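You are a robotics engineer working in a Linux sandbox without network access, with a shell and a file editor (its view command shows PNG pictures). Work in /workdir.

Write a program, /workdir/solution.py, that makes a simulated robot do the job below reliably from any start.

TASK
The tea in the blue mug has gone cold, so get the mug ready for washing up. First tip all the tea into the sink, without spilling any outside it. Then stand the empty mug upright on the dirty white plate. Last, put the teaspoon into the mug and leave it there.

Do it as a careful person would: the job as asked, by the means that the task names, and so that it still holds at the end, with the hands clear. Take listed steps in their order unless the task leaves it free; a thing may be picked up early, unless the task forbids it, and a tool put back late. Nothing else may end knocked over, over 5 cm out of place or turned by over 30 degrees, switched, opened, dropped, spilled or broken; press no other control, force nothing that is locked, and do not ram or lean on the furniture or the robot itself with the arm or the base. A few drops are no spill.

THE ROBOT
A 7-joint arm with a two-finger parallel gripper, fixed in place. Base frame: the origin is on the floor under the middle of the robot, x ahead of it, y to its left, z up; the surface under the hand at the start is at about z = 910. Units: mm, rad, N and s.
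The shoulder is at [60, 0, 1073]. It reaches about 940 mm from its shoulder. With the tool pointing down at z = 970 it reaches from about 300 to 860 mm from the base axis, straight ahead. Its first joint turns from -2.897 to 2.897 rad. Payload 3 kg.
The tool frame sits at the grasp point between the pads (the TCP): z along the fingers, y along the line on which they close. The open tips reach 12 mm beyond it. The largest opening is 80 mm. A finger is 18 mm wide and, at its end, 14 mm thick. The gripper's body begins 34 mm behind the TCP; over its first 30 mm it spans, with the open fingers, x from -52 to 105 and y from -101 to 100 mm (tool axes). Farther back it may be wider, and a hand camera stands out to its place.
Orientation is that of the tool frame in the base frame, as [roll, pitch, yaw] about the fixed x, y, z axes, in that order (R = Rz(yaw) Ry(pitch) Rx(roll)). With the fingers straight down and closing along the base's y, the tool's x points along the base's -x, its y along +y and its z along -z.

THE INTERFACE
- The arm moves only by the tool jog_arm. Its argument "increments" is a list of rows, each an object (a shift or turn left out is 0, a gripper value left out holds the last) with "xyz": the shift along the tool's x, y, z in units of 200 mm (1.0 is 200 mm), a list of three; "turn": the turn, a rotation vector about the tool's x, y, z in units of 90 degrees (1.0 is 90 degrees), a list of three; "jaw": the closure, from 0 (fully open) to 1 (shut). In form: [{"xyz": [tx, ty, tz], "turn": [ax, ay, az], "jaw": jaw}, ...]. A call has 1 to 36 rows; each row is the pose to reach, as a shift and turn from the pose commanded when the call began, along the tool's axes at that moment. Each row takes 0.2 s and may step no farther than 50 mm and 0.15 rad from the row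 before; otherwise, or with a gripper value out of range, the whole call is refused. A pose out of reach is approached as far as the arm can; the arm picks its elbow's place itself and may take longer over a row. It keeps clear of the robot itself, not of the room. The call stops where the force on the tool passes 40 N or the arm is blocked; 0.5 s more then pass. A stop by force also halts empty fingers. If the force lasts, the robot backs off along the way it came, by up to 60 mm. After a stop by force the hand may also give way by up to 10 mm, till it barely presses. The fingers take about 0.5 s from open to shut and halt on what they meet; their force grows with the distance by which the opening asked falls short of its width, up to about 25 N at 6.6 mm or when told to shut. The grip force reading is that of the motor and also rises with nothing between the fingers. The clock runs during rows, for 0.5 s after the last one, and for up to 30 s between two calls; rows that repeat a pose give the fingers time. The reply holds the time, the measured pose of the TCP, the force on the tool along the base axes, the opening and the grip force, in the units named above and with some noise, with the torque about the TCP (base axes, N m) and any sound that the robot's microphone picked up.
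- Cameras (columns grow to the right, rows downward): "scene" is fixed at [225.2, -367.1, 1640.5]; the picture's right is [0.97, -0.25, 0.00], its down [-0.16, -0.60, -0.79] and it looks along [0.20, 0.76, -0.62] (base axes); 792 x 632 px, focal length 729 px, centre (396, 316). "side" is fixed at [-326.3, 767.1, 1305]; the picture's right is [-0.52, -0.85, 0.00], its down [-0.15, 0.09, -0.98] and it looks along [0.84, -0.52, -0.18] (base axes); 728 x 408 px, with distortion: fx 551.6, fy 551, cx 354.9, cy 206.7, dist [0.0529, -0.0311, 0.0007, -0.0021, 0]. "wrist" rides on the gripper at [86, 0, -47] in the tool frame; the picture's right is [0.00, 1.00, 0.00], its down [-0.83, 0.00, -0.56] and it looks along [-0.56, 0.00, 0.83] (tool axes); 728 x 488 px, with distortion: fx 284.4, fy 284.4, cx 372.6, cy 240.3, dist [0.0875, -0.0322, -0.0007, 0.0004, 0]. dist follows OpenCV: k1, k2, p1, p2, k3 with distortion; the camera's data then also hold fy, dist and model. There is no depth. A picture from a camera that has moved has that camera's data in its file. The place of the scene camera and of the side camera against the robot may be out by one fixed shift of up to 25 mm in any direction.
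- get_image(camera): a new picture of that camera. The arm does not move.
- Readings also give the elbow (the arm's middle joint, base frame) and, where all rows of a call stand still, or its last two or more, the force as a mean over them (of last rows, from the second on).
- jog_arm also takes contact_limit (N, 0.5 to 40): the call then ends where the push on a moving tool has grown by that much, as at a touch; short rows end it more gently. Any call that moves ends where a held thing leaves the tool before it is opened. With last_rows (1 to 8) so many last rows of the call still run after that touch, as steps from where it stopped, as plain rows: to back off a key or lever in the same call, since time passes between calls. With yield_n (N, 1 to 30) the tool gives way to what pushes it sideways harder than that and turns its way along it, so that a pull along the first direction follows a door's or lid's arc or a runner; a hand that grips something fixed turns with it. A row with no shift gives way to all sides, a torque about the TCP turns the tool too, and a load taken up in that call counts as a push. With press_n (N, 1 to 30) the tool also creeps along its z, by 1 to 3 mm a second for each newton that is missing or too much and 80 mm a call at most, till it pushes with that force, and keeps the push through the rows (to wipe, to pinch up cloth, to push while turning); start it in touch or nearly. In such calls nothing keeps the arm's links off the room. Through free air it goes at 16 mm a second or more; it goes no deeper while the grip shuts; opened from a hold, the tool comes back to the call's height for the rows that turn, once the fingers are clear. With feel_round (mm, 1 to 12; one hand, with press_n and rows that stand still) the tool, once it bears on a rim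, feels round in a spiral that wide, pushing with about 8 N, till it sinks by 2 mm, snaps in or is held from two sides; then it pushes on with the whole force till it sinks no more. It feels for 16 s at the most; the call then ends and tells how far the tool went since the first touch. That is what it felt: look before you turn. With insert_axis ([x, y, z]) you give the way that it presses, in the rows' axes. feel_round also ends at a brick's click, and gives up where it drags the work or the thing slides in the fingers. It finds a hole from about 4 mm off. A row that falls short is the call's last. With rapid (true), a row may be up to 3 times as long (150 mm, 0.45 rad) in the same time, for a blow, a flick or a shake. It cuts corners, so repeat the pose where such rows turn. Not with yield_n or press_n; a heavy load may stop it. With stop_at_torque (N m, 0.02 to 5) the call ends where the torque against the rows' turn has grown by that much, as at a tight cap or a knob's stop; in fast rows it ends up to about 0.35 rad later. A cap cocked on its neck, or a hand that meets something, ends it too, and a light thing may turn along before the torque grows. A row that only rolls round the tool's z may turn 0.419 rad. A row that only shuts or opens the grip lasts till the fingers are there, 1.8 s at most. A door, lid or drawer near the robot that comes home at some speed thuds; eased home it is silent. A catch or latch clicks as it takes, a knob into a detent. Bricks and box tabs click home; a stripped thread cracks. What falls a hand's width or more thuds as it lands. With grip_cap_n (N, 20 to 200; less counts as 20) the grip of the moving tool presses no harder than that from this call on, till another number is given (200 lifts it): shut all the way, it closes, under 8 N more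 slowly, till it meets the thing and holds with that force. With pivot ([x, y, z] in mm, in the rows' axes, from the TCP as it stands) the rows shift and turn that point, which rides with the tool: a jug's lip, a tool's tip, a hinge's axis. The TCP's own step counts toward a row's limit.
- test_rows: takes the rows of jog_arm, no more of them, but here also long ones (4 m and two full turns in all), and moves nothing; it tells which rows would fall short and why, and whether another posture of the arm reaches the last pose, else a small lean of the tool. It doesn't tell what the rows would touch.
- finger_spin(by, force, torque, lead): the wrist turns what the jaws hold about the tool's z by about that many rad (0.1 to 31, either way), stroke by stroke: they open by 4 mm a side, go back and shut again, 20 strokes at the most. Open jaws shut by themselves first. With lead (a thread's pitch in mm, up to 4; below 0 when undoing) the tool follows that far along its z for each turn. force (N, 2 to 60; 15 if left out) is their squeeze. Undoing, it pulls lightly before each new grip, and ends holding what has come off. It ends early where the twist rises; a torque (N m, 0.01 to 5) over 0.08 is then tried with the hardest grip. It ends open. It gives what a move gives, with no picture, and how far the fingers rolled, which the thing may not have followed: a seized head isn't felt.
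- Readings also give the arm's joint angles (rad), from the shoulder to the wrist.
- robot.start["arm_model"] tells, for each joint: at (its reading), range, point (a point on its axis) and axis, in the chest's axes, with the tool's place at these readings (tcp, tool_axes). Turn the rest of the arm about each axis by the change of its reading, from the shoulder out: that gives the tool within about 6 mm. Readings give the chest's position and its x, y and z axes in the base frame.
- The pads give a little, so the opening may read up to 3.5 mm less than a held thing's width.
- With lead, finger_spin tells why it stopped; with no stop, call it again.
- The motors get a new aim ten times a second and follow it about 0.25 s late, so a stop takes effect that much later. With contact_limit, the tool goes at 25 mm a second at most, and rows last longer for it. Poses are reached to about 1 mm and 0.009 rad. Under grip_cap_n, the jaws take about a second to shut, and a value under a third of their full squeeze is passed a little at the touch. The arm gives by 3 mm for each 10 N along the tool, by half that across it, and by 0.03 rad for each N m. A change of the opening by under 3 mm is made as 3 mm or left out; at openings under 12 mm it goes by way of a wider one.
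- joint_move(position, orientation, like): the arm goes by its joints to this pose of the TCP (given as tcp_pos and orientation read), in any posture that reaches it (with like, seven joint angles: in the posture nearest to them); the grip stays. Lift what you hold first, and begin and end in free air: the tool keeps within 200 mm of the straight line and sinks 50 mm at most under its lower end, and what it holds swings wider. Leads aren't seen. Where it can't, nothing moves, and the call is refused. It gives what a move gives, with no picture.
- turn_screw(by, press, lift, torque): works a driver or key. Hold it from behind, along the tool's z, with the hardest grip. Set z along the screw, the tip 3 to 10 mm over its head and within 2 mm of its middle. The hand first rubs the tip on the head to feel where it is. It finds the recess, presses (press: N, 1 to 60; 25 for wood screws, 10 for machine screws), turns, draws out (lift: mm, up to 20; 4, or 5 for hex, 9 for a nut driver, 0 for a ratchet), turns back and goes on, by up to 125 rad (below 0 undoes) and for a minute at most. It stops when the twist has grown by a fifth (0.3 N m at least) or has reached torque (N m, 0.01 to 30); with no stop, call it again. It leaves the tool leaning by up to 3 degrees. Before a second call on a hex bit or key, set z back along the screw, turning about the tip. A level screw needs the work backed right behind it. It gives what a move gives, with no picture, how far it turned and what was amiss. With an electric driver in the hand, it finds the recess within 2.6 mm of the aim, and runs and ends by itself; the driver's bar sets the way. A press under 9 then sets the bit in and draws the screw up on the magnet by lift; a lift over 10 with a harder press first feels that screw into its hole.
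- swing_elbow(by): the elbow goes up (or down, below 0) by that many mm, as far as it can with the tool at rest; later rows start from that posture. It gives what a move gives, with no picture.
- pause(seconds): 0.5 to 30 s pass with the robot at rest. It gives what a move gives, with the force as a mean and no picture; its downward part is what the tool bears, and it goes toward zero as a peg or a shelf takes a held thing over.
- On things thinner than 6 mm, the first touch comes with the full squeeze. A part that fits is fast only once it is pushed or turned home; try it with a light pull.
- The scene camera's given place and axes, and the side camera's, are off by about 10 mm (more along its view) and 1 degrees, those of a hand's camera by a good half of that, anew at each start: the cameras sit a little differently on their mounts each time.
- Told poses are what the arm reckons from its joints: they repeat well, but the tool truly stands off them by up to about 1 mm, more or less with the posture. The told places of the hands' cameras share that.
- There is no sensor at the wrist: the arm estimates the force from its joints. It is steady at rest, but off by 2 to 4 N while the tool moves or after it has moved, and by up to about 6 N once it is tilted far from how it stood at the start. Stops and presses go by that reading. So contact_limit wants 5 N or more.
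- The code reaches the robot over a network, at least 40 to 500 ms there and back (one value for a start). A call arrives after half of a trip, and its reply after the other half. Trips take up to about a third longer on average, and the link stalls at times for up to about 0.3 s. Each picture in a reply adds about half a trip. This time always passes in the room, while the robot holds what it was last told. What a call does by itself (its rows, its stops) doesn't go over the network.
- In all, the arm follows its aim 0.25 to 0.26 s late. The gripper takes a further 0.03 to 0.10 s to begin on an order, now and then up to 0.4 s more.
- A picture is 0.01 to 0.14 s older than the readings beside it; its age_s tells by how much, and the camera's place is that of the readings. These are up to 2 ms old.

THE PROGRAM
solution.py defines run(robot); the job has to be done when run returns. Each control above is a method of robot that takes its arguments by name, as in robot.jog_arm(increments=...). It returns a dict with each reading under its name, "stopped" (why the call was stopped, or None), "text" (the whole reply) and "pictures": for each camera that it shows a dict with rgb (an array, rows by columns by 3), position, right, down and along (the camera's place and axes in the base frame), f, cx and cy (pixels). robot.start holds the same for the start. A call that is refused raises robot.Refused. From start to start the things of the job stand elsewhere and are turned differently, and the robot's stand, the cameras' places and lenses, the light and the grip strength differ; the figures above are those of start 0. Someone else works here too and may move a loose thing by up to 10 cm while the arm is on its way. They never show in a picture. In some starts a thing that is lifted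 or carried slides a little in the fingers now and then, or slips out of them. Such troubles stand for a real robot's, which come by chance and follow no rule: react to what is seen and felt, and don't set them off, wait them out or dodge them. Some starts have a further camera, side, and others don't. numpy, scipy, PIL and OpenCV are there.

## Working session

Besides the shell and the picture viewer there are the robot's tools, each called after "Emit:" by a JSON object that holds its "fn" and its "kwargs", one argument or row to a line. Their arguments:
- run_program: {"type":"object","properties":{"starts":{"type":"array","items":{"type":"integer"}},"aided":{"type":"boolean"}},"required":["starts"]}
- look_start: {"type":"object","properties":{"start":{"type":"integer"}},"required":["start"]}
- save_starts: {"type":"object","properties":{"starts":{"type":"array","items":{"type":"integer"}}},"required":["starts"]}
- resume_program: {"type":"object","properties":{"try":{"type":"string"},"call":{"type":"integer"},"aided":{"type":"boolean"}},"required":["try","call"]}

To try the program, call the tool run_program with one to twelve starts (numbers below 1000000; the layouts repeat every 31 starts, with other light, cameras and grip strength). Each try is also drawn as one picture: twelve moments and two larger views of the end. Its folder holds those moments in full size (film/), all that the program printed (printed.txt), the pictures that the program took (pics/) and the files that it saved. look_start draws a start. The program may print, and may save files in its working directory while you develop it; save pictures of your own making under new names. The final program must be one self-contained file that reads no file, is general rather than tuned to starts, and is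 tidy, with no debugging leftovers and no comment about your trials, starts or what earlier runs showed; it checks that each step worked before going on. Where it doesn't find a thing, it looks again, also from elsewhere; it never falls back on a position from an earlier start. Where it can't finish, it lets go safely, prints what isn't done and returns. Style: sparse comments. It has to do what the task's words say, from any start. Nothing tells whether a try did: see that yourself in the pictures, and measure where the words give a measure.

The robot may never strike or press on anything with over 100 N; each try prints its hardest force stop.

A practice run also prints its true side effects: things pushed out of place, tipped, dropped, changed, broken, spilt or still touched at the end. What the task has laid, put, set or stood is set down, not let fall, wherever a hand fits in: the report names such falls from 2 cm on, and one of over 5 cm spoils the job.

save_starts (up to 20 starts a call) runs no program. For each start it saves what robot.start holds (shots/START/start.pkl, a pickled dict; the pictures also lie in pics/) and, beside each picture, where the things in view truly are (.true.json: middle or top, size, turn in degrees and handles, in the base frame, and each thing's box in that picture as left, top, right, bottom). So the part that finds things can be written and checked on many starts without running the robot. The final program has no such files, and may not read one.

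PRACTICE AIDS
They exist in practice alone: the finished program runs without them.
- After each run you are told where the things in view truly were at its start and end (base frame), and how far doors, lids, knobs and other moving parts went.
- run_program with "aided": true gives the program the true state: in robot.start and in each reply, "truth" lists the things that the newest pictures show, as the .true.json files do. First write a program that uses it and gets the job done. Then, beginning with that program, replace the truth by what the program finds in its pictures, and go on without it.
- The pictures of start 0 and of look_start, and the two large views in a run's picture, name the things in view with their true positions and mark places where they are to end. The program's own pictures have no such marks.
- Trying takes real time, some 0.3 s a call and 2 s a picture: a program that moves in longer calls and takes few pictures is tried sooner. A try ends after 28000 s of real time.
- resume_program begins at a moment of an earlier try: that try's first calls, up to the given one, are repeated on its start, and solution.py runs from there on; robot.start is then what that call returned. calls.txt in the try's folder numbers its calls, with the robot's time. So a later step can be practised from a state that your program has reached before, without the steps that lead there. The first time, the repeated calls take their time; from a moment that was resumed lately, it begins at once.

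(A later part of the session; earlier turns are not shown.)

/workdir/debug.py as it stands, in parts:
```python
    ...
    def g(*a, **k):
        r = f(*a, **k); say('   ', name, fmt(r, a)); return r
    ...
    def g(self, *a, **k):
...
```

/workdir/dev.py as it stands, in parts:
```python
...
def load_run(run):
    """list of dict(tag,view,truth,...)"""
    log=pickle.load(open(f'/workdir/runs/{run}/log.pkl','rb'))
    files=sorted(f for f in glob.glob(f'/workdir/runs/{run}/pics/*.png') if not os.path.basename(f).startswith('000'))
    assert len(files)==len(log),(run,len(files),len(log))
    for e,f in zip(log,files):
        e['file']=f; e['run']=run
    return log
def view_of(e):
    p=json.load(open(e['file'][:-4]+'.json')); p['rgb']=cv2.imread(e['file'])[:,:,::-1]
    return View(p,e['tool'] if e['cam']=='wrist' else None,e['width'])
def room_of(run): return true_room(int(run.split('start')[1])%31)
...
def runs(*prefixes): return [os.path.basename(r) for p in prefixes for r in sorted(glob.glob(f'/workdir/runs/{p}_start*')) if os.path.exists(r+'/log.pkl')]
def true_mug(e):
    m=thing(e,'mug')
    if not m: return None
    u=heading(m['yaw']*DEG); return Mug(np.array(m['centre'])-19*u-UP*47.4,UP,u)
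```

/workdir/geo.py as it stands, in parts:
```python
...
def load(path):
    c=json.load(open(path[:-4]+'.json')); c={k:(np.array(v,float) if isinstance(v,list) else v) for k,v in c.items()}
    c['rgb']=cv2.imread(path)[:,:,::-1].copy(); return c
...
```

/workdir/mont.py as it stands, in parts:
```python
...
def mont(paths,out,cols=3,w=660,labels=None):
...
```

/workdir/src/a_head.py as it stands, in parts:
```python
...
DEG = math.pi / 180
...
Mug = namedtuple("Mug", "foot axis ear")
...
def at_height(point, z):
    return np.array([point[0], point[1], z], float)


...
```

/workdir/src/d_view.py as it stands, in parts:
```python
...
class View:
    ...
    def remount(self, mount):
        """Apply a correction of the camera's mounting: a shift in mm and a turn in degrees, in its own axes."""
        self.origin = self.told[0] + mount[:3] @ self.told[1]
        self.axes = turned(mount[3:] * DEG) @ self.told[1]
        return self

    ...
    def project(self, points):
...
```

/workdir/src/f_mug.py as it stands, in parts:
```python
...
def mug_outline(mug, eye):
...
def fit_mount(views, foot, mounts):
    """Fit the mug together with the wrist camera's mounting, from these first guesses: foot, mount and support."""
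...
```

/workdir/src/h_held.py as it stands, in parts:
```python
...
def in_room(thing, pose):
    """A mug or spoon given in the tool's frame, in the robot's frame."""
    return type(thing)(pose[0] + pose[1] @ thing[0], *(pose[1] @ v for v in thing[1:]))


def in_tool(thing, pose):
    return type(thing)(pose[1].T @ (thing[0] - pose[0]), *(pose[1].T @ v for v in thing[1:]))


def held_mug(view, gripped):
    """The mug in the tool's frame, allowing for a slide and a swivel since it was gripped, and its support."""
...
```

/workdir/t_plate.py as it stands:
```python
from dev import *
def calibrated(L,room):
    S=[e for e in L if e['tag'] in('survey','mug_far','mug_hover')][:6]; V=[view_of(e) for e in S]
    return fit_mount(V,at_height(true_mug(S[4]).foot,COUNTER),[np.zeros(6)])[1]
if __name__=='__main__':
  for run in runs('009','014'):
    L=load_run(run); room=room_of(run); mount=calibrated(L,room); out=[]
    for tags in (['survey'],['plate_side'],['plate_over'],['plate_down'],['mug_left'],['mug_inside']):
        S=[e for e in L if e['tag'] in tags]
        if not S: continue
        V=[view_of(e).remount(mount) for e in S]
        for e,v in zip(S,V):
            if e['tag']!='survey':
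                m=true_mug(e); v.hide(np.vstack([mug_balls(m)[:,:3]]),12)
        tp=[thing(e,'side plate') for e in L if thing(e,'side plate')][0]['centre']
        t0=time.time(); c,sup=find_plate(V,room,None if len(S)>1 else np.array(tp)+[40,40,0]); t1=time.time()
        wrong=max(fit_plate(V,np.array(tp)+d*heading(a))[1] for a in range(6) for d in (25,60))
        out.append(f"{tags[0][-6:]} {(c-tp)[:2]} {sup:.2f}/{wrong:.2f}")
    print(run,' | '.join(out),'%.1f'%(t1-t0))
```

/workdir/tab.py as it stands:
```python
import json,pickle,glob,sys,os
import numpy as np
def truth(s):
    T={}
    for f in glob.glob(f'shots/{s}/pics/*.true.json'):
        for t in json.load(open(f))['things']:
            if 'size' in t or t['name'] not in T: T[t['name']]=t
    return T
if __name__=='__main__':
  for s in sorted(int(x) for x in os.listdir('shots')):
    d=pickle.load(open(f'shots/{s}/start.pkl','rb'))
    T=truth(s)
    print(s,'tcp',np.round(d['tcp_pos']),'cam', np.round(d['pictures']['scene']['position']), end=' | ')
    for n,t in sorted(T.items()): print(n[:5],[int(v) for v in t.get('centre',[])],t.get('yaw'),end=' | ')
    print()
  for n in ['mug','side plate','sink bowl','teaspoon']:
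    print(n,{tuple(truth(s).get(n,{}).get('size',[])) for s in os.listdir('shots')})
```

```bash
cd /workdir && cat src/g_flat.py src/g_more_clutter.py src/h_held.py; cat runs/016_start16/trace.txt
```

```text
# ---------------------------------------------------------------- finding plate and spoon

class Floorplan:
    """Pictures laid onto a level over the counter, in cells of 2 mm along the kitchen's axes."""

    def __init__(self, views, room, height, contrast, near=None, reach=230):
        low, high = np.array([BASIN[2] - 30, FRONT_EDGE - 30]), np.array([SIDE_WALL, BACK_WALL])
        if near is not None:
            middle = np.clip(room.local(near)[:2], low, high)
            low, high = np.maximum(low, middle - reach), np.minimum(high, middle + reach)
        points = room.world(grid(*[a + np.arange(2 * int((b - a) / 2)) for a, b in zip(low, high)], [height])[:, :, 0])
        halve = lambda image: (image[::2, ::2] + image[1::2, ::2] + image[::2, 1::2] + image[1::2, 1::2]) / 4
        total, count = 0, 0
        for view in views:
            pixels = view.project(points)
            light = view.pick(view.light, pixels)
            gradient = slope(light, 0.8) @ [1, 1j]
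            size = np.abs(gradient) + 1e-9
            sharp = np.clip(size / contrast - 0.3, 0, 1)
            odd = np.abs(light - (cv2.medianBlur((light * 45).astype(np.uint8), 61) + 0.5) / 45)
            maps = (sharp * (gradient / size) ** 2, 0.6 * sharp + 0.4 * np.clip(odd / 0.2 - 0.25, 0, 1),
                    view.pick(view.blue, pixels) > 0.15, view.pick(view.red, pixels) > 0.12)
            weight = ndimage.binary_erosion(view.visible(pixels), iterations=3) \
                * np.minimum(350 / np.linalg.norm(points - view.origin, axis=-1), 1) ** 4
            total, count = total + np.array([halve(weight * m) for m in maps]), count + halve(weight)
        total /= np.maximum(count, 0.01)
        self.places, self.seen = halve(points) - UP * height, count > 0.01
        # edges: strength times exp(2i * direction); busy: sharp, or unlike what lies round it.
        self.edges, (self.busy, self.blue, self.red) = total[0], total[1:].real

    @staticmethod
    def correlate(image, offsets, weights=1.0):
        """For each cell, the weighted mean of the image at these offsets (mm) from it."""
        cells = np.round(offsets[:, :2] / 2).astype(int)
        half = np.abs(cells).max(0) + 2
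        stencil = np.zeros(2 * half + 1, np.float32)
        np.add.at(stencil, tuple((cells + half).T), weights / len(offsets))
        return cv2.filter2D(image.astype(np.float32), -1, cv2.GaussianBlur(stencil, (0, 0), 0.6), borderType=cv2.BORDER_CONSTANT)

    def match(self, points, tangents):
        across = -(tangents[:, 0] + 1j * tangents[:, 1]) ** 2
        return self.correlate(self.edges.real, points, across.real) + self.correlate(self.edges.imag, points, across.imag)

    @staticmethod
    def peaks(scores, count, apart):
        cells = np.argwhere((scores == ndimage.maximum_filter(scores, apart)) & (scores > 0.05))
        return [tuple(cell) for cell in cells[np.argsort(-scores[tuple(cells.T)])[:count]]]


def plate_outline(centre):
    angles = np.arange(0, 360, 3) * DEG
    out = np.c_[np.cos(angles), np.sin(angles), 0 * angles]
    return centre + PLATE_RADIUS * out + UP * (PLATE_HEIGHT - 1), np.cross(UP, out), np.ones(len(out), bool)


def fit_plate(views, centre):
    outline = lambda params, view: plate_outline(at_height(params, COUNTER))
    params = fit_outline(views, outline, centre[:2], [10, 10], (6, 4, 3), False)
    return at_height(params, COUNTER), edge_support(views, outline, params, False, least=45)


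def find_plate(views, room, near=None):
    """The plate's middle and how well its rim shows. It is a plain ring; a red smear counts for it."""
    plan = Floorplan(views, room, PLATE_HEIGHT - 1, 0.015, near)
    rim, tangents, _ = plate_outline(np.zeros(3))
    scores = plan.match(rim, tangents) - 0.25 * plan.correlate(np.abs(plan.edges), 0.7 * rim)
    scores = scores * (1 + 0.3 * ndimage.maximum_filter(plan.red, 25)) * room.on_counter(plan.places, 50)
    fits = [(*fit_plate(views, plan.places[cell]), scores[cell]) for cell in plan.peaks(scores, 3, 15)]
    return max(fits, key=lambda fit: fit[1] + fit[2], default=(None, 0))[:2]


def spoon_outline(end, axis, face=UP, margin=0.0):
    """Both sides of a spoon whose hollow looks toward face; the first half of the points is the handle's."""
    along = np.r_[np.linspace(2, 90, 20), 117.5 - 22.5 * np.cos(np.linspace(0.15, 3.0, 20))]
    side = np.cross(face, axis)

    def edge(at):
        half, level = (np.interp(at, SPOON_SHAPE[:, 0], SPOON_SHAPE[:, k]) for k in (1, 2))
        middle = end + np.outer(at, axis) + np.outer(level, face)
        return np.stack([middle + np.outer(sign * (half + margin), side) for sign in (-1, 1)], 1).reshape(-1, 3)

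    tangents = edge(along + 1) - edge(along - 1)
    return edge(along), tangents / np.linalg.norm(tangents, axis=1, keepdims=True), np.ones(80, bool)


def find_spoons(views, room, near=None):
    """Places where a spoon may lie, the likeliest first, each with its score."""
    plan = Floorplan(views, room, 8, 0.08, near)
    x, y = np.moveaxis(room.local(plan.places)[..., :2], -1, 0)
    telling = plan.seen & room.on_counter(plan.places, 6) & (np.abs(np.maximum(x - FLANGE[2], FLANGE[1] - y) + 2) > 8)
    telling &= ~ndimage.binary_dilation(ndimage.binary_opening(np.maximum(plan.blue, plan.red) > 0.5, iterations=3), iterations=2)
    busy, plan.edges = (plan.busy - 0.3) * telling, plan.edges * telling

    def contrast(*parts):
        offsets = np.vstack([points for points, _ in parts])
        return plan.correlate(busy, offsets, np.concatenate([[w * len(offsets) / len(p)] * len(p) for p, w in parts]))

    yaws, scores = np.arange(0, 360, 3) * DEG, []
    for yaw in yaws:
        axis = heading(yaw)
        edge, inner, core, outer = (spoon_outline(-70 * axis, axis, margin=m) for m in (0, -2, -8, 10))
        handle = contrast((inner[0][:40], 1), (outer[0][:38], -0.8), (np.outer([-90, -84, -79], axis), -0.2))
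        bowl = contrast((np.vstack([inner[0][48:72], core[0][48:72]]), 0.7), (outer[0][42:], -0.5), (np.outer([79, 84, 90], axis), -0.2))
        bowl += plan.match(edge[0][40:], edge[1][40:])
        scores.append(np.sqrt(np.maximum(handle, 0)) * np.maximum(bowl, 0))
    scores = np.array(scores) * room.on_counter(plan.places)
    found = []
    for cell in plan.peaks(scores.max(0), 4, 31):
        axis = heading(room.yaw + yaws[scores[:, cell[0], cell[1]].argmax()])
        found.append((Spoon(plan.places[cell] - 70 * axis, axis), scores[:, cell[0], cell[1]].max()))
    return found


# ---------------------------------------------------------------- finding what else stands about

def depth_points(view, others):
    """Points on the sharp detail of a picture, from pictures taken a little to its side with the same turn."""
    rays = np.pad((grid(*map(np.arange, view.open.shape))[..., ::-1] - view.centre) / view.focal, ((0, 0), (0, 0), (0, 1)), constant_values=1)
    rays = rays @ view.axes

    def straightened(other):
        pixels = other.project(other.origin + 100 * rays)
        image = np.stack([other.pick(m, pixels) for m in (other.light, 2 * other.red, other.blue)], -1)
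        return image - cv2.GaussianBlur(image, (0, 0), 3), other.visible(pixels).astype(np.float32)

    window = lambda image: cv2.blur(image, (7, 7))
    (image, seen), pairs = straightened(view), [straightened(other) for other in others]
    detail = window(np.abs(image).sum(2))
    cells = np.nonzero((detail > 0.02) & (np.abs(image).sum(2) > detail) & (window(seen) > 0.99))
    nearness = np.arange(1 / 1100, 1 / 140, 6e-5)
    costs = np.zeros((len(nearness), len(cells[0])), np.float32)
    for other, (second, second_seen) in zip(others, pairs):
        baseline = view.axes[:2] @ (other.origin - view.origin) * view.focal
        for k, shift in enumerate(np.outer(nearness, baseline)):
            moved = lambda picture: cv2.warpAffine(picture, np.c_[np.eye(2), shift], seen.shape[::-1])
            cost = window(cv2.absdiff(image, moved(second)) @ np.ones(3, np.float32))[cells] / detail[cells]
            costs[k] += np.where(moved(second_seen)[cells] > 0.99, np.minimum(cost, 1), 0.7)
    best, columns = np.clip(costs.argmin(0), 1, len(nearness) - 2), np.arange(costs.shape[1])
    before, least, after = (costs[best + k, columns] for k in (-1, 0, 1))
    rival = np.where(np.abs(np.arange(len(nearness))[:, None] - best) > 3, costs, 9).min(0)
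    depth = 1 / (nearness[best] + 3e-5 * np.clip((before - after) / (before + after - 2 * least + 1e-6), -1, 1))
    return (view.origin + rays[cells] * depth[:, None])[(least < 1.25) & (rival - least > 0.2)]


def raised_points(view, others, room):
    """The points that stand out from the counter; blue ones count from lower down."""
    points = depth_points(view, others)
    points = points[room.on_counter(points, 12)]
    blue = view.sample(view.blue, points)[0] > 0.2
    flat = np.abs(points[:, 2] - COUNTER) < 14
    points[:, 2] -= np.percentile(points[flat, 2], 35) - COUNTER if flat.sum() > 100 else 0
    return points[points[:, 2] > COUNTER + np.where(blue, 5, 19)]


def find_clutter(points, room):
    """Groups the raised points that the room doesn't explain into things, each filled down to the counter."""
    points = points[room.distance(points, ("counter", "clutter")) > 15]
    points = points[cKDTree(points).query_ball_point(points, 8, return_length=True) > 14]
    corner = room.origin[:2] - 1500
    tops = np.zeros((600, 600))
    np.maximum.at(tops, tuple(np.clip(np.round((points[:, :2] - corner) / 5).astype(int), 0, 599).T), points[:, 2])
    labels, count = ndimage.label(ndimage.binary_dilation(tops > 0))
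    groups = [np.argwhere((labels == k + 1) & (tops > 0)) for k in range(count)]
    return [np.array([(*(corner + 5 * cell), z) for cell in cells for z in np.arange(tops[tuple(cell)], COUNTER, -8)])
            for cells in groups if len(cells) >= 20]


# ---------------------------------------------------------------- things in the hand, and checks

def in_room(thing, pose):
    """A mug or spoon given in the tool's frame, in the robot's frame."""
    return type(thing)(pose[0] + pose[1] @ thing[0], *(pose[1] @ v for v in thing[1:]))


def in_tool(thing, pose):
    return type(thing)(pose[1].T @ (thing[0] - pose[0]), *(pose[1].T @ v for v in thing[1:]))


def held_mug(view, gripped):
    """The mug in the tool's frame, allowing for a slide and a swivel since it was gripped, and its support."""
    def posed(params):
        slide, shift, swivel, sag = params
        turn = turned([sag * DEG, swivel * DEG, 0])
        return Mug(turn @ (gripped.foot + [shift, 0, slide]), turn @ gripped.axis, turn @ gripped.ear)

    def outline(params, view):
        mug = in_room(posed(params), view.tool)
        points, tangents, facing = mug_outline(mug, view.origin)
        ear = ear_points(mug) - view.origin
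        sight = points - view.origin
        beside = np.linalg.norm(np.cross(sight[:, None], ear), axis=2) / np.linalg.norm(sight, axis=1)[:, None]
        return points, tangents, facing & (beside.min(1) > 11)

    fits = []
    for slides in np.arange(-4, 44, 2).reshape(4, -1):
        start = max(((slide, 0, swivel, 0) for slide in slides for swivel in range(-24, 25, 3)),
                    key=lambda params: edge_support([view], outline, params, True, reach=6) - 0.003 * abs(params[2]))
        params = fit_outline([view], outline, start, [3, 1.5, 2, 1.5], (12, 7, 4, 3), True)
        fits.append((params, edge_support([view], outline, params, True, reach=3)))
    params, support = max(fits, key=lambda fit: fit[1] - 0.003 * abs(fit[0][0]) - 0.005 * abs(fit[0][2]))
    return posed(params), support


def outline_matcher(view, sigma):
    """Scores outlines against the picture's sharp edges."""
    gradient = slope(view.light, 0.7) @ [1j, 1]
    size = np.abs(gradient) + 1e-9
    edges = np.clip(size / 0.04 - 0.25, 0, 1) * (gradient / size) ** 2
    maps = [cv2.GaussianBlur(part.astype(np.float32), (0, 0), sigma) for part in (edges.real, edges.imag)]

    def score(points, tangents):
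        pixels = view.project(points)
        along = (view.project(points + tangents) - pixels) @ [1, 1j]
        along = along / (np.abs(along) + 1e-9)
        match = -((view.pick(maps[0], pixels) + 1j * view.pick(maps[1], pixels)) * along.conj() ** 2).real
        seen = view.visible(pixels)
        return (match * seen).sum(-1) / np.maximum(seen.sum(-1), 0.6 * seen.shape[-1])

    return score


def held_spoon(view, gripped, along):
    """The spoon in the tool's frame, allowing for a slide, a droop and a roll since it was gripped, and its score."""
    score, (tcp, axes) = outline_matcher(view, 2.0), view.tool
    on_edge = view.opening < 3.5
    forward = np.array([1.0, 0, 0])
    points, tangents, _ = spoon_outline(-along * forward, forward)
    points[:, 2] -= np.interp(along, SPOON_SHAPE[:, 0], SPOON_SHAPE[:, 2])
    if on_edge:
        points[41::2, 2] -= 0.62 * np.abs(points[41::2, 1])
        points[:, 1] = 0
        tangents = np.gradient(points.reshape(-1, 2, 3), axis=0).reshape(-1, 3)
        tangents /= np.linalg.norm(tangents, axis=1, keepdims=True)
    pivot = gripped.end + along * gripped.axis
    frame = np.array([gripped.axis, [0, -1, 0], np.cross(gripped.axis, [0, -1, 0])]).T
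    slides = np.arange(-12, 31, 2)
    best = (-math.inf,)
    for roll, droop, yaw in itertools.product((90, -90) if on_edge else (0,), range(-16, 71, 2), np.arange(-5, 5.1, 1)):
        turn = frame @ turned([0, droop * DEG, 0]) @ turned([0, 0, yaw * DEG]) @ turned([roll * DEG, 0, 0]) \
            @ turned([0, 10 * DEG * on_edge, 0])
        shapes = pivot + (points + slides[:, None, None] * forward) @ turn.T
        sides = [score(tcp + shapes[:, k::2] @ axes.T, tangents[k::2] @ turn.T @ axes.T) for k in (40, 41)]
        scores = np.sqrt(np.prod(np.maximum(sides, 0), axis=0))
        likely = scores * (0.7 + 0.3 * np.exp(-(droop / 8) ** 2 - (slides / 8) ** 2))
        k = likely.argmax()
        if likely[k] > best[0]:
            best = likely[k], scores[k], shapes[k, :2].mean(0), shapes[k, -2:].mean(0)
    return Spoon(best[2], unit(best[3] - best[2])), best[1]


def shows_tea(view, mug):
    """Whether the mug's floor looks redder than its inner wall."""
    ring = np.array([heading(a) for a in np.arange(0, 360, 10) * DEG])
    floor = mug.foot + UP * MUG_FLOOR + np.vstack([8 * ring, 18 * ring])
    wall = mug.foot + UP * (MUG_HEIGHT - 12) + (MUG_RADIUS - MUG_WALL) * ring
    warm = [np.percentile(view.sample(view.red, points)[0], 75) for points in (floor, wall)]
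    return warm[0] - warm[1] > 0.08


def leaning_spoon(view, mug):
    """The best match for a spoon that stands in the mug with its handle over the rim, and its score."""
    score, best = outline_matcher(view, 1.2), (None, -math.inf)
    for angle, skew, rise in itertools.product(np.arange(0, 360, 3) * DEG, np.arange(-24, 25, 6) * DEG, (56, 64, 72)):
        rim = mug.foot + UP * MUG_HEIGHT + (MUG_RADIUS - MUG_WALL - 1) * heading(angle)
        out = heading(angle + skew) * math.cos(rise * DEG) + UP * math.sin(rise * DEG)
        if angle_between(out, view.origin - rim) < 28 * DEG:
            continue
        along = np.linspace(-30, 36, 23)
        across = np.outer(3.7 + 0.018 * along, unit(np.cross(out, rim - view.origin)))
        sides = [score(rim + np.outer(along, out) + sign * across, np.tile(out, (23, 1))) for sign in (-1, 1)]
        if min(sides) > best[1]:
            best = Spoon(rim + 40 * out, -out), min(sides)
    return best
1     fit_room [260.3 712.1 910. ] 0.80
1 survey t 8.4
1    choose a lookout n=1 cost 0.0 legs 1 clear 108  0s
2    choose a lookout n=1 cost 0.0 legs 1 clear 56  0s
3    choose a lookout n=1 cost 0.0 legs 1 clear 44  0s
4    choose a lookout n=1 cost 0.0 legs 1 clear 143  0s
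5    choose a lookout n=1 cost 0.0 legs 1 clear 106  0s
6    choose a lookout n=1 cost 0.0 legs 1 clear 112  0s
7    choose a lookout n=1 cost 0.0 legs 1 clear 166  0s
8    choose a lookout n=1 cost 0.0 legs 1 clear 142  0s
9     fit_mount [357.8 358.2 910. ] [-3.4  1.2  2.7 -0.8 -0.6  0.5] 0.83
9     fit_room [258.9 707.9 910. ] 0.81
9     standing_mug [357.8 358.2 910. ] 0.83
9     find_plate [483.4 223.5 910. ] 0.88
9     find_spoons [517.5 470.9 910. ] 96 0.71; [514.5 558.5 910. ] -93 0.24;
9 take_mug t 30.8
9    choose the mug n=17 cost 0.8 legs 1 clear 20  0s
10     standing_mug [357.5 358.9 910. ] 0.78
10     standing_mug [357.5 358.9 910. ] 0.78
11     standing_mug [357.9 359.  910. ] 0.84
11     standing_mug [357.9 359.  910. ] 0.84
11     fit_mount [358.  358.4 910. ] [-4.1  1.4  2.7 -0.8 -0.7  0.4] 0.83
12     held_mug [-0.2 -0.1 -0.3] [-0.1 -0.1] 0.91 w36.1
13     held_mug [-0.1  0.8 -0. ] [ 0.3 -0.9] 0.93 w6.0
14     held_mug [0.3 1.2 0.4] [-0.2 -1.3] 0.93 w6.0
14 pour t 59.6
15     held_mug [1.2 1.5 0.4] [-0.1 -1.5] 0.95 w6.0
16     held_mug [1.4 2.2 1.4] [-0.7 -2.1] 0.93 w6.0
17     held_mug [0.5 3.1 2.7] [-1.4 -2.8] 0.95 w6.0
18     held_mug [-0.1  3.   0.7] [-0.2 -2.8] 0.91 w6.0
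19     held_mug [-0.6  1.9  0. ] [-0.  -1.8] 0.94 w6.0
20     held_mug [0.1 3.4 1.4] [-0.7 -3.1] 0.92 w6.0
20 stand_mug t 98.4
20    choose the plate n=36 cost 0.2 legs 2 clear 14  0s
21     held_mug [-0.2  3.3  1.1] [-0.4 -3.1] 0.92 w6.0
22     held_mug [0.1 2.5 2.6] [-1.5 -2.3] 0.86 w6.0
23     held_mug [-0.7  2.4  4.6] [ 0.5 -2.2] 0.74 w6.0
24     held_mug [-1.8  1.6  9. ] [ 0.9 -1.4] 0.78 w6.0
24  FAIL in stand_mug the mug slid in the fingers tcp [ 497.2 -222.4   99.1] w 6.0
24 free_hand t 109.5
24 rest_mug t 109.5
24    choose a bare spot n=156 cost 3.0 legs 1 clear 5  0s
24    touch_down 33.0 z 976.5 10s
25     standing_mug [414.1 357.3 910. ] 0.82
25     standing_mug [414.1 357.3 910. ] 0.82
25 take_mug t 120.8
25    choose the mug n=16 cost 0.7 legs 1 clear 20  0s
26     standing_mug [413.9 357.2 910. ] 0.80
26     standing_mug [413.9 357.2 910. ] 0.80
27     standing_mug [413.9 357.  910. ] 0.80
27     standing_mug [414. 357. 910.] 0.80
27     fit_mount [413.2 358.  910. ] [-4.1  2.2  3.3 -0.7 -0.8  0.4] 0.81
28     held_mug [-0.1 -0.1 -1.4] [ 0.9 -0.1] 0.85 w35.9
29     held_mug [0.1 1.7 1.1] [-0.6 -1.7] 0.92 w4.6
30     held_mug [0.7 2.  1.5] [-0.5 -2. ] 0.91 w4.6
30 stand_mug t 134.7
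30    choose the plate n=36 cost 0.0 legs 2 clear 14  0s
31     held_mug [0.6 2.4 1.4] [-0.2 -2.3] 0.89 w4.6
32     held_mug [1.2 2.  1.8] [-1.1 -1.9] 0.89 w4.6
33     held_mug [0.8 1.6 0.8] [-0.2 -1.6] 0.94 w4.6
33     find_plate [482.4 223.7 910. ] 0.96
33    touch_down 17.100000000000023 z 982.8 7s
34     standing_mug [481.  223.1 916. ] 0.82
34     standing_mug [481.  223.1 916. ] 0.82
34 inspect t 149.2
34    choose a view from above n=72 cost 0.2 legs 1 clear 14  0s
35     standing_mug [548.3 158.6 910. ] 0.15
35     standing_mug [481.6 223.  916. ] 0.96
35     find_plate [483.2 223.9 910. ] 0.87
35     leaning_spoon -0.02
35 take_spoon t 152.3
35 find_spoon t 152.3
35    choose a view from above n=60 cost 0.2 legs 2 clear 17  0s
36     find_spoons [515.  471.2 910. ] 96 0.56; [627.7 669.4 910. ] -114 0.23;
36    choose the spoon n=378 cost 3.8 legs 1 clear 27 SpoonGrip(along=42, pitch=25, skew=0, opening=32) 0s
37     find_spoons [518.2 471.6 910. ] 96 0.84; [525.4 402.3 910. ] 99 0.21;
38     find_spoons [518.2 468.8 910. ] 96 0.88; [509.5 553.6 910. ] -84 0.15;
38    touch_down 18.399999999999977 z 924.7 4s
39     held_spoon [ 2.7  0.  -1.2] 0.45 w6.7
39 put_in_spoon t 184.9
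39    choose the mug's opening n=22 cost 0.2 legs 2 clear 17  0s
40     held_spoon [-2.1 -0.   4.1] 0.40 w6.4
40     standing_mug [483.4 222.8 916. ] 0.59
41     held_spoon [-2.1 -0.   4.1] 0.38 w6.4
41 inspect t 213.3
41    choose a view from above n=60 cost 0.1 legs 1 clear 14  0s
42     standing_mug [561.2 213.6 910. ] 0.36
42     standing_mug [482.3 222.5 916. ] 0.95
42     find_plate [483.5 223.9 910. ] 0.94
42     leaning_spoon 0.44
```

```bash
cd /workdir && cat mont.py; cat > t_h2.py <<'E'
from dev import *
run=sys.argv[1]; idx=[int(a) for a in sys.argv[2:]]
log=load_run(run); ims=[]
for i in idx:
    e=log[i-1]; v=view_of(e).remount(e['mount']); g=Mug(*e['gripped'])
    m,s=held_mug(v,g); print(i,m.foot-g.foot,s)
    im=np.ascontiguousarray(v.rgb.astype(np.uint8)[:,:,::-1])
    for mug,col in ((m,(0,0,255)),(g,(0,255,0))):
        p,t,f=mug_outline(in_room(mug,v.tool),v.origin)
        for q in v.project(p[f]): cv2.circle(im,tuple(int(round(x)) for x in q),1,col,-1)
    ims.append(im)
while len(ims)%2: ims.append(ims[0]*0)
cv2.imwrite('v/h2.png',np.vstack([np.hstack(ims[k:k+2]) for k in range(0,len(ims),2)]))
E
python t_h2.py 016_start16 21 22 23 24
```

```text
import sys,cv2,numpy as np
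def mont(paths,out,cols=3,w=660,labels=None):
    ims=[]
    for i,p in enumerate(paths):
        im=cv2.imread(p) if isinstance(p,str) else p
        im=cv2.resize(im,(w,int(im.shape[0]*w/im.shape[1])),interpolation=cv2.INTER_AREA if im.shape[1]>w else cv2.INTER_CUBIC)
        cv2.putText(im,str(labels[i] if labels else (p if isinstance(p,str) else i)),(5,18),0,0.55,(0,255,255),1,cv2.LINE_AA)
        ims.append(im)
    h=max(i.shape[0] for i in ims)
    ims=[np.pad(i,((0,h-i.shape[0]),(0,0),(0,0))) for i in ims]
    while len(ims)%cols: ims.append(np.zeros_like(ims[0]))
    cv2.imwrite(out,np.vstack([np.hstack(ims[i:i+cols]) for i in range(0,len(ims),cols)]))
if __name__=='__main__':
    mont(sys.argv[4:],sys.argv[1],int(sys.argv[2]),int(sys.argv[3]))
21 [-0.2  3.3  1.1] 0.91775316
22 [0.1 2.5 2.6] 0.8557746
23 [-0.7  2.4  4.6] 0.7440894
24 [-1.8  1.6  9. ] 0.7849325
```

View /workdir/v/h2.png

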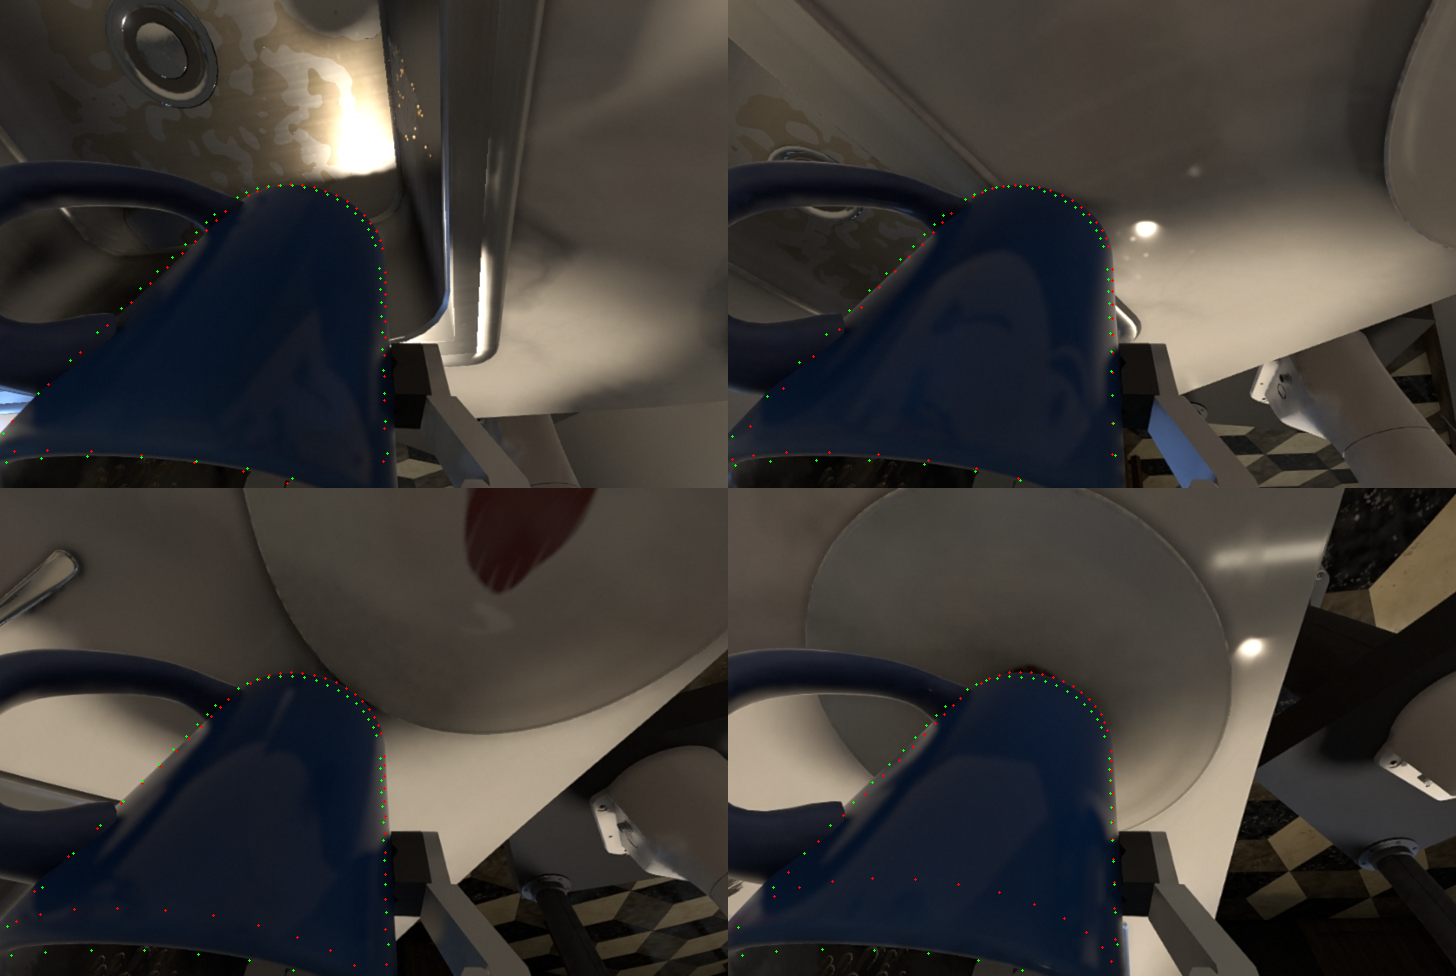

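```bash
cd /workdir && cat t_held.py; ls runs; python - <<'E'
from dev import *
for r in runs('009','010','011','012','013','014','015','016'):
    log=load_run(r); print(r,[ (e['tag'],e['width']) for e in log if 'mug' in e['tag'] or 'pour' in e['tag'] or 'carr' in e['tag']][:14], list(log[0].keys()) if r.startswith('009_start4') else '')
E
```

```text
from dev import *
from t_plate import calibrated
for run in runs('009','014'):
    L=load_run(run); room=room_of(run); mount=calibrated(L,room); out=[]
    sh=[e for e in L if e['tag']=='mug_shut'][0]; g=in_tool(true_mug(sh),sh['tool']); g=g._replace(foot=np.array([0,-36.5,sh['tool'][0][2]-910]))
    for e in L:
        if e['tag'] in('mug_at','mug_shut','mug_lift','pour70','poured','mug_back','plate_over'):
            t0=time.time(); m,sup=held_mug(view_of(e).remount(mount),g); t1=time.time()
            out.append(f"{m.foot[2]-g.foot[2]:.0f} {m.axis[0]/DEG:.0f} {m.axis[1]/DEG:.0f} {sup:.2f}")
    print(run,' | '.join(out),'%.1f'%(t1-t0)); out=[]
    if run=='009_start4':
        for f in sorted(glob.glob('runs/012_start4/pics/*.png'))[1:]:
            p=json.load(open(f[:-4]+'.json')); p['rgb']=cv2.imread(f)[:,:,::-1]
            A=np.array([p['right'],p['down'],p['along']]); C=np.array([[0,1,0],[-.829,0,-.559],[-.559,0,.829]]); R=Rotation.from_matrix(A.T@C).as_matrix()
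            v=View(p,(np.array(p['position'])-R@[86,0,-47],R),6).remount(mount)
            m,sup=held_mug(v,g._replace(foot=np.array([0,-36.5,67.5]))); out.append(f"{m.foot[2]-67.5:.0f} {m.axis[0]/DEG:.0f} {sup:.2f}")
        print('   slide',' | '.join(out)); out=[]
003_start0
004_start0
005_start0
006_start0
007_start13
008_start1
008_start3
009_start2
009_start4
009_start5
009_start6
010_start4
011_start4
012_start4
013_start2
014_start10
014_start11
014_start12
014_start14
014_start15
014_start7
014_start8
014_start9
015_start12
015_start18
015_start26
015_start28
015_start6
016_start16
009_start2 [('mug_far', 36.2), ('mug_hover', 36.2), ('mug_at', 36.2), ('mug_shut', 5.9), ('mug_lift', 5.9), ('mug_over', 5.9), ('pour70', 5.9), ('pour105', 5.9), ('poured', 5.9), ('mug_back', 5.9), ('mug_left', 29.9), ('mug_inside', 29.9)] 
009_start4 [('mug_far', 36.0), ('mug_hover', 36.0), ('mug_at', 36.0), ('mug_shut', 6.0), ('mug_lift', 6.0), ('mug_over', 0.0)] ['tag', 'cam', 'tool', 'width', 'truth', 'clock', 'file', 'run']
009_start5 [('mug_far', 36.4), ('mug_hover', 36.4), ('mug_at', 36.4), ('mug_shut', 5.6), ('mug_lift', 5.6), ('mug_over', 5.6), ('pour70', 5.6), ('pour105', 5.6), ('poured', 5.6), ('mug_back', 5.6), ('mug_left', 29.6), ('mug_inside', 29.6)] 
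009_start6 [('mug_far', 36.5), ('mug_hover', 36.5), ('mug_at', 36.5), ('mug_shut', 5.9), ('mug_lift', 5.9), ('mug_over', 5.9), ('pour70', 5.7), ('pour105', 5.7), ('poured', 5.7), ('mug_back', 5.7), ('mug_left', 29.6), ('mug_inside', 29.6)] 
014_start10 [('mug_far', 35.6), ('mug_hover', 35.6), ('mug_at', 35.6), ('mug_shut', 5.9), ('mug_lift', 5.8), ('mug_over', 5.8), ('mug_over', 5.8), ('mug_over', 5.8), ('pour70', 5.8), ('pour105', 5.8), ('poured', 5.8), ('mug_back', 5.8), ('mug_left', 35.8), ('mug_inside', 35.8)] 
014_start11 [('mug_far', 36.1), ('mug_hover', 36.1), ('mug_at', 36.1), ('mug_shut', 5.3), ('mug_lift', 5.3), ('mug_over', 5.3), ('mug_over', 5.3), ('mug_over', 5.3), ('mug_over', 5.3), ('pour70', 5.3), ('pour105', 5.3), ('poured', 5.3), ('mug_back', 5.3), ('mug_left', 36.6)] 
014_start12 [('mug_far', 36.3), ('mug_hover', 36.3), ('mug_at', 36.3), ('mug_shut', 5.0), ('mug_lift', 5.0), ('mug_over', 5.0), ('mug_over', 5.0), ('mug_over', 5.0), ('mug_over', 5.0), ('mug_over', 5.0), ('pour70', 5.0), ('pour105', 5.0), ('poured', 5.0), ('mug_back', 5.0)] 
014_start14 [('mug_far', 35.7), ('mug_hover', 35.7), ('mug_at', 35.7), ('mug_shut', 5.9), ('mug_lift', 5.9), ('mug_over', 5.9), ('mug_over', 5.9), ('mug_over', 5.9), ('mug_over', 5.9), ('pour70', 5.9), ('pour105', 5.9), ('poured', 5.9), ('mug_back', 5.9), ('mug_left', 35.7)] 
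014_start15 [('mug_far', 36.2), ('mug_hover', 36.2), ('mug_at', 36.2), ('mug_shut', 5.4), ('mug_lift', 5.4), ('mug_over', 5.4), ('mug_over', 5.4), ('mug_over', 5.4), ('mug_over', 5.4), ('pour70', 5.3), ('pour105', 5.3), ('poured', 5.3), ('mug_back', 5.3), ('mug_left', 36.3)] 
014_start7 [('mug_far', 35.5), ('mug_hover', 35.5), ('mug_at', 35.5), ('mug_shut', 5.2), ('mug_lift', 5.2), ('mug_over', 5.2), ('mug_over', 5.2), ('mug_over', 5.2), ('mug_over', 5.2), ('pour70', 4.5), ('pour105', 4.5), ('poured', 4.5), ('mug_back', 4.5), ('mug_left', 36.5)] 
014_start8 [('mug_far', 36.1), ('mug_hover', 36.1), ('mug_at', 36.1), ('mug_shut', 5.7), ('mug_lift', 5.7), ('mug_over', 5.7), ('mug_over', 5.7), ('mug_over', 5.7), ('mug_over', 5.7), ('mug_over', 5.7), ('pour70', 5.7), ('pour105', 5.7), ('poured', 5.7), ('mug_back', 5.7)] 
014_start9 [('mug_far', 36.3), ('mug_hover', 36.3), ('mug_at', 36.3), ('mug_shut', 6.1), ('mug_lift', 5.9), ('mug_over', 5.9), ('mug_over', 5.9), ('mug_over', 5.9), ('mug_over', 5.9), ('pour70', 5.9), ('pour105', 5.9), ('poured', 5.9), ('mug_back', 5.9), ('mug_left', 35.9)] 
015_start12 [] 
015_start18 [] 
015_start26 [] 
015_start28 [] 
015_start6 [] 
016_start16 [('take_mug<g', 36.1), ('take_mug<g', 36.1), ('take_mug<g', 36.1), ('take_mug<g', 6.0), ('follow_mug<check_mug', 6.0), ('follow_mug<check_mug', 6.0), ('follow_mug<check_mug', 6.0), ('follow_mug<check_mug', 6.0), ('follow_mug<check_mug', 6.0), ('follow_mug<pour', 6.0), ('follow_mug<check_mug', 6.0), ('follow_mug<check_mug', 6.0), ('follow_mug<check_mug', 6.0), ('follow_mug<check_mug', 6.0)] 
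```

```bash
cd /workdir && cat t_plate.py | head -30; cat > t_held.py <<'E'
from dev import *
import pickle
def calibrated(L,room):
    es=[e for e in L if e['cam']=='wrist' and (e['tag'].startswith('pan') or e['tag'].startswith('surv') or e['tag'] in('mug_far','mug_hover'))]
    m=true_mug([e for e in L if e['tag']=='mug_far'][0])
    return fit_mount([view_of(e) for e in es],at_height(m.foot,910),np.pad([[0,0,0],[6,6,6],[6,-6,-6],[-6,6,-6],[-6,-6,6]],((0,0),(0,3))))[1]
if not os.path.exists('heldset.pkl'):
    S=[]
    for run in runs('009','014'):
        L=load_run(run); room=room_of(run); mount=calibrated(L,room)
        sh=[e for e in L if e['tag']=='mug_shut'][0]; g=in_tool(true_mug(sh),sh['tool']); g=g._replace(foot=np.array([0,-36.5,sh['tool'][0][2]-910]))
        S.append((run,[dict(e,mount=mount,gripped=tuple(g)) for e in L if e['tag'] in('mug_at','mug_shut','mug_lift','mug_over','pour70','poured','mug_back','plate_over')]))
        if run=='009_start4':
            es=[]
            for f in sorted(glob.glob('runs/012_start4/pics/*.png'))[1:]:
                p=json.load(open(f[:-4]+'.json'))
                A=np.array([p['right'],p['down'],p['along']]); C=np.array([[0,1,0],[-.829,0,-.559],[-.559,0,.829]]); R=Rotation.from_matrix(A.T@C).as_matrix()
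                es.append(dict(file=f,cam='wrist',tool=(np.array(p['position'])-R@[86,0,-47],R),width=6,mount=mount,gripped=tuple(g._replace(foot=np.array([0,-36.5,67.5])))))
            S.append(('slide',es))
    pickle.dump(S,open('heldset.pkl','wb'))
S=pickle.load(open('heldset.pkl','rb'))
for r in runs('016','017','018','019'): S.append((r,[e for e in load_run(r) if e['tag'].startswith('follow_mug')]))
for run,es in S:
    out=[]
    for e in es:
        g=Mug(*e['gripped']); t0=time.time(); m,sup=held_mug(view_of(e).remount(e['mount']),g); t1=time.time()
        out.append(f"{m.foot[2]-g.foot[2]:.0f} {m.axis[0]/DEG:.0f} {sup:.2f}")
    print(run,'|'.join(out),'%.1f'%(t1-t0))
E
time python t_held.py
```

```text
from dev import *
def calibrated(L,room):
    S=[e for e in L if e['tag'] in('survey','mug_far','mug_hover')][:6]; V=[view_of(e) for e in S]
    return fit_mount(V,at_height(true_mug(S[4]).foot,COUNTER),[np.zeros(6)])[1]
if __name__=='__main__':
  for run in runs('009','014'):
    L=load_run(run); room=room_of(run); mount=calibrated(L,room); out=[]
    for tags in (['survey'],['plate_side'],['plate_over'],['plate_down'],['mug_left'],['mug_inside']):
        S=[e for e in L if e['tag'] in tags]
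        if not S: continue
        V=[view_of(e).remount(mount) for e in S]
        for e,v in zip(S,V):
            if e['tag']!='survey':
                m=true_mug(e); v.hide(np.vstack([mug_balls(m)[:,:3]]),12)
        tp=[thing(e,'side plate') for e in L if thing(e,'side plate')][0]['centre']
        t0=time.time(); c,sup=find_plate(V,room,None if len(S)>1 else np.array(tp)+[40,40,0]); t1=time.time()
        wrong=max(fit_plate(V,np.array(tp)+d*heading(a))[1] for a in range(6) for d in (25,60))
        out.append(f"{tags[0][-6:]} {(c-tp)[:2]} {sup:.2f}/{wrong:.2f}")
    print(run,' | '.join(out),'%.1f'%(t1-t0))
009_start2 1 -0 0.88|0 -0 0.99|2 -1 0.99|1 -0 1.00|0 -1 1.00|1 -0 0.94|2 -1 1.00|1 -1 1.00 0.8
009_start4 0 -1 0.93|0 -1 0.97|1 -1 0.95|2 -7 0.24 0.7
slide 11 -1 0.91|2 -0 0.94|1 -1 0.96|2 -1 0.94|3 -1 0.93|5 -0 0.93|5 -1 0.93|24 -1 0.98|24 -1 0.98|30 -1 1.00|30 -1 1.00|30 -1 1.00|30 -1 1.00|30 -1 1.00 0.7
009_start5 -4 1 0.94|-1 -0 0.97|-0 -0 0.97|-2 0 0.98|-2 -0 0.99|-3 1 1.00|-1 -0 0.97|-1 0 0.96 0.7
009_start6 -1 -0 1.00|1 -0 1.00|1 -0 0.99|0 0 0.96|-1 -0 1.00|-1 0 0.93|0 -0 0.95|0 0 0.97 1.1
014_start10 2 -1 0.93|5 1 0.81|5 2 0.80|4 -1 0.84|6 1 0.82|7 2 0.85|5 1 0.79|6 2 0.86|4 -2 0.87|6 1 0.86 0.7
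014_start11 -2 1 0.94|1 1 0.88|1 1 0.90|2 1 0.85|2 1 0.80|3 1 0.82|3 1 0.82|3 1 0.84|4 3 0.83|9 3 0.83|7 1 0.81 1.2
014_start12 -0 0 0.95|2 1 0.91|2 0 0.92|1 1 0.96|3 1 0.84|1 0 0.93|-0 1 0.94|-0 0 0.97|0 0 1.00|-0 1 0.96|0 0 0.97|1 1 0.95 0.8
014_start14 -4 1 0.97|-1 -2 0.86|3 -0 0.85|1 -2 0.87|2 -1 0.88|-0 -1 0.86|1 0 0.89|2 3 0.89|-1 -1 1.00|1 0 0.90|-1 1 0.97 0.9
014_start15 2 -1 0.94|0 -0 0.92|0 -1 0.92|-0 -0 0.96|1 -1 0.94|0 -0 0.97|1 -1 0.94|-1 -0 1.00|-2 0 0.81|0 -1 0.94|0 -1 0.88 0.7
014_start7 -2 1 0.94|-0 0 0.98|1 -1 0.99|1 -1 0.99|1 -1 0.97|1 -0 0.98|1 -1 0.96|3 1 0.92|0 0 0.98|2 -1 0.96|2 -1 0.90 0.7
014_start8 1 -0 1.00|5 2 0.96|7 0 0.93|6 2 0.92|5 2 0.95|5 2 0.94|5 2 0.92|7 1 0.89|10 3 0.80|4 4 0.94|6 0 0.95|7 1 0.95 0.8
014_start9 -1 -0 0.88|1 -1 0.90|4 1 0.82|7 1 0.84|1 -1 0.91|1 -1 0.91|2 -1 0.91|0 -1 0.99|-1 -1 0.93|1 -1 0.91|2 -1 0.95 0.8
016_start16 0 -0 0.93|0 -0 0.95|1 -1 0.93|3 -1 0.95|1 -0 0.91|0 -0 0.94|1 -1 0.92|1 -0 0.92|3 -1 0.86|5 0 0.74|9 1 0.78|1 -1 0.91|1 -0 0.89|2 -1 0.89|1 -0 0.94 0.8
real	2m41.165s
user	2m39.654s
sys	0m1.456s
```

```bash
cd /workdir && cat > t_h3.py <<'E'
from dev import *
S=dict(pickle.load(open('heldset.pkl','rb'))); ims=[]; labels=[]
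for a in sys.argv[1:]:
    run,i=a.split(':'); e=S[run][int(i)]
    v=view_of(e).remount(e['mount']); g=Mug(*e['gripped'])
    m,s=held_mug(v,g)
    im=np.ascontiguousarray((255*(v.rgb/255)**0.6).astype(np.uint8)[:,:,::-1])
    for mug,col in ((m,(0,0,255)),(g,(0,255,0))):
        p,t,f=mug_outline(in_room(mug,v.tool),v.origin)
        for q in v.project(p[f]): cv2.circle(im,tuple(int(round(x)) for x in q),2,col,-1)
    ims.append(im); labels.append(f'{a} {m.foot-g.foot} {s:.2f}')
mont(ims,'v/h3.png',3,600,labels)
E
python t_h3.py 014_start8:0 014_start8:1 014_start8:8 014_start10:1 014_start10:5 014_start11:9 slide:0 slide:7 slide:10
```

```text
(no output)
```

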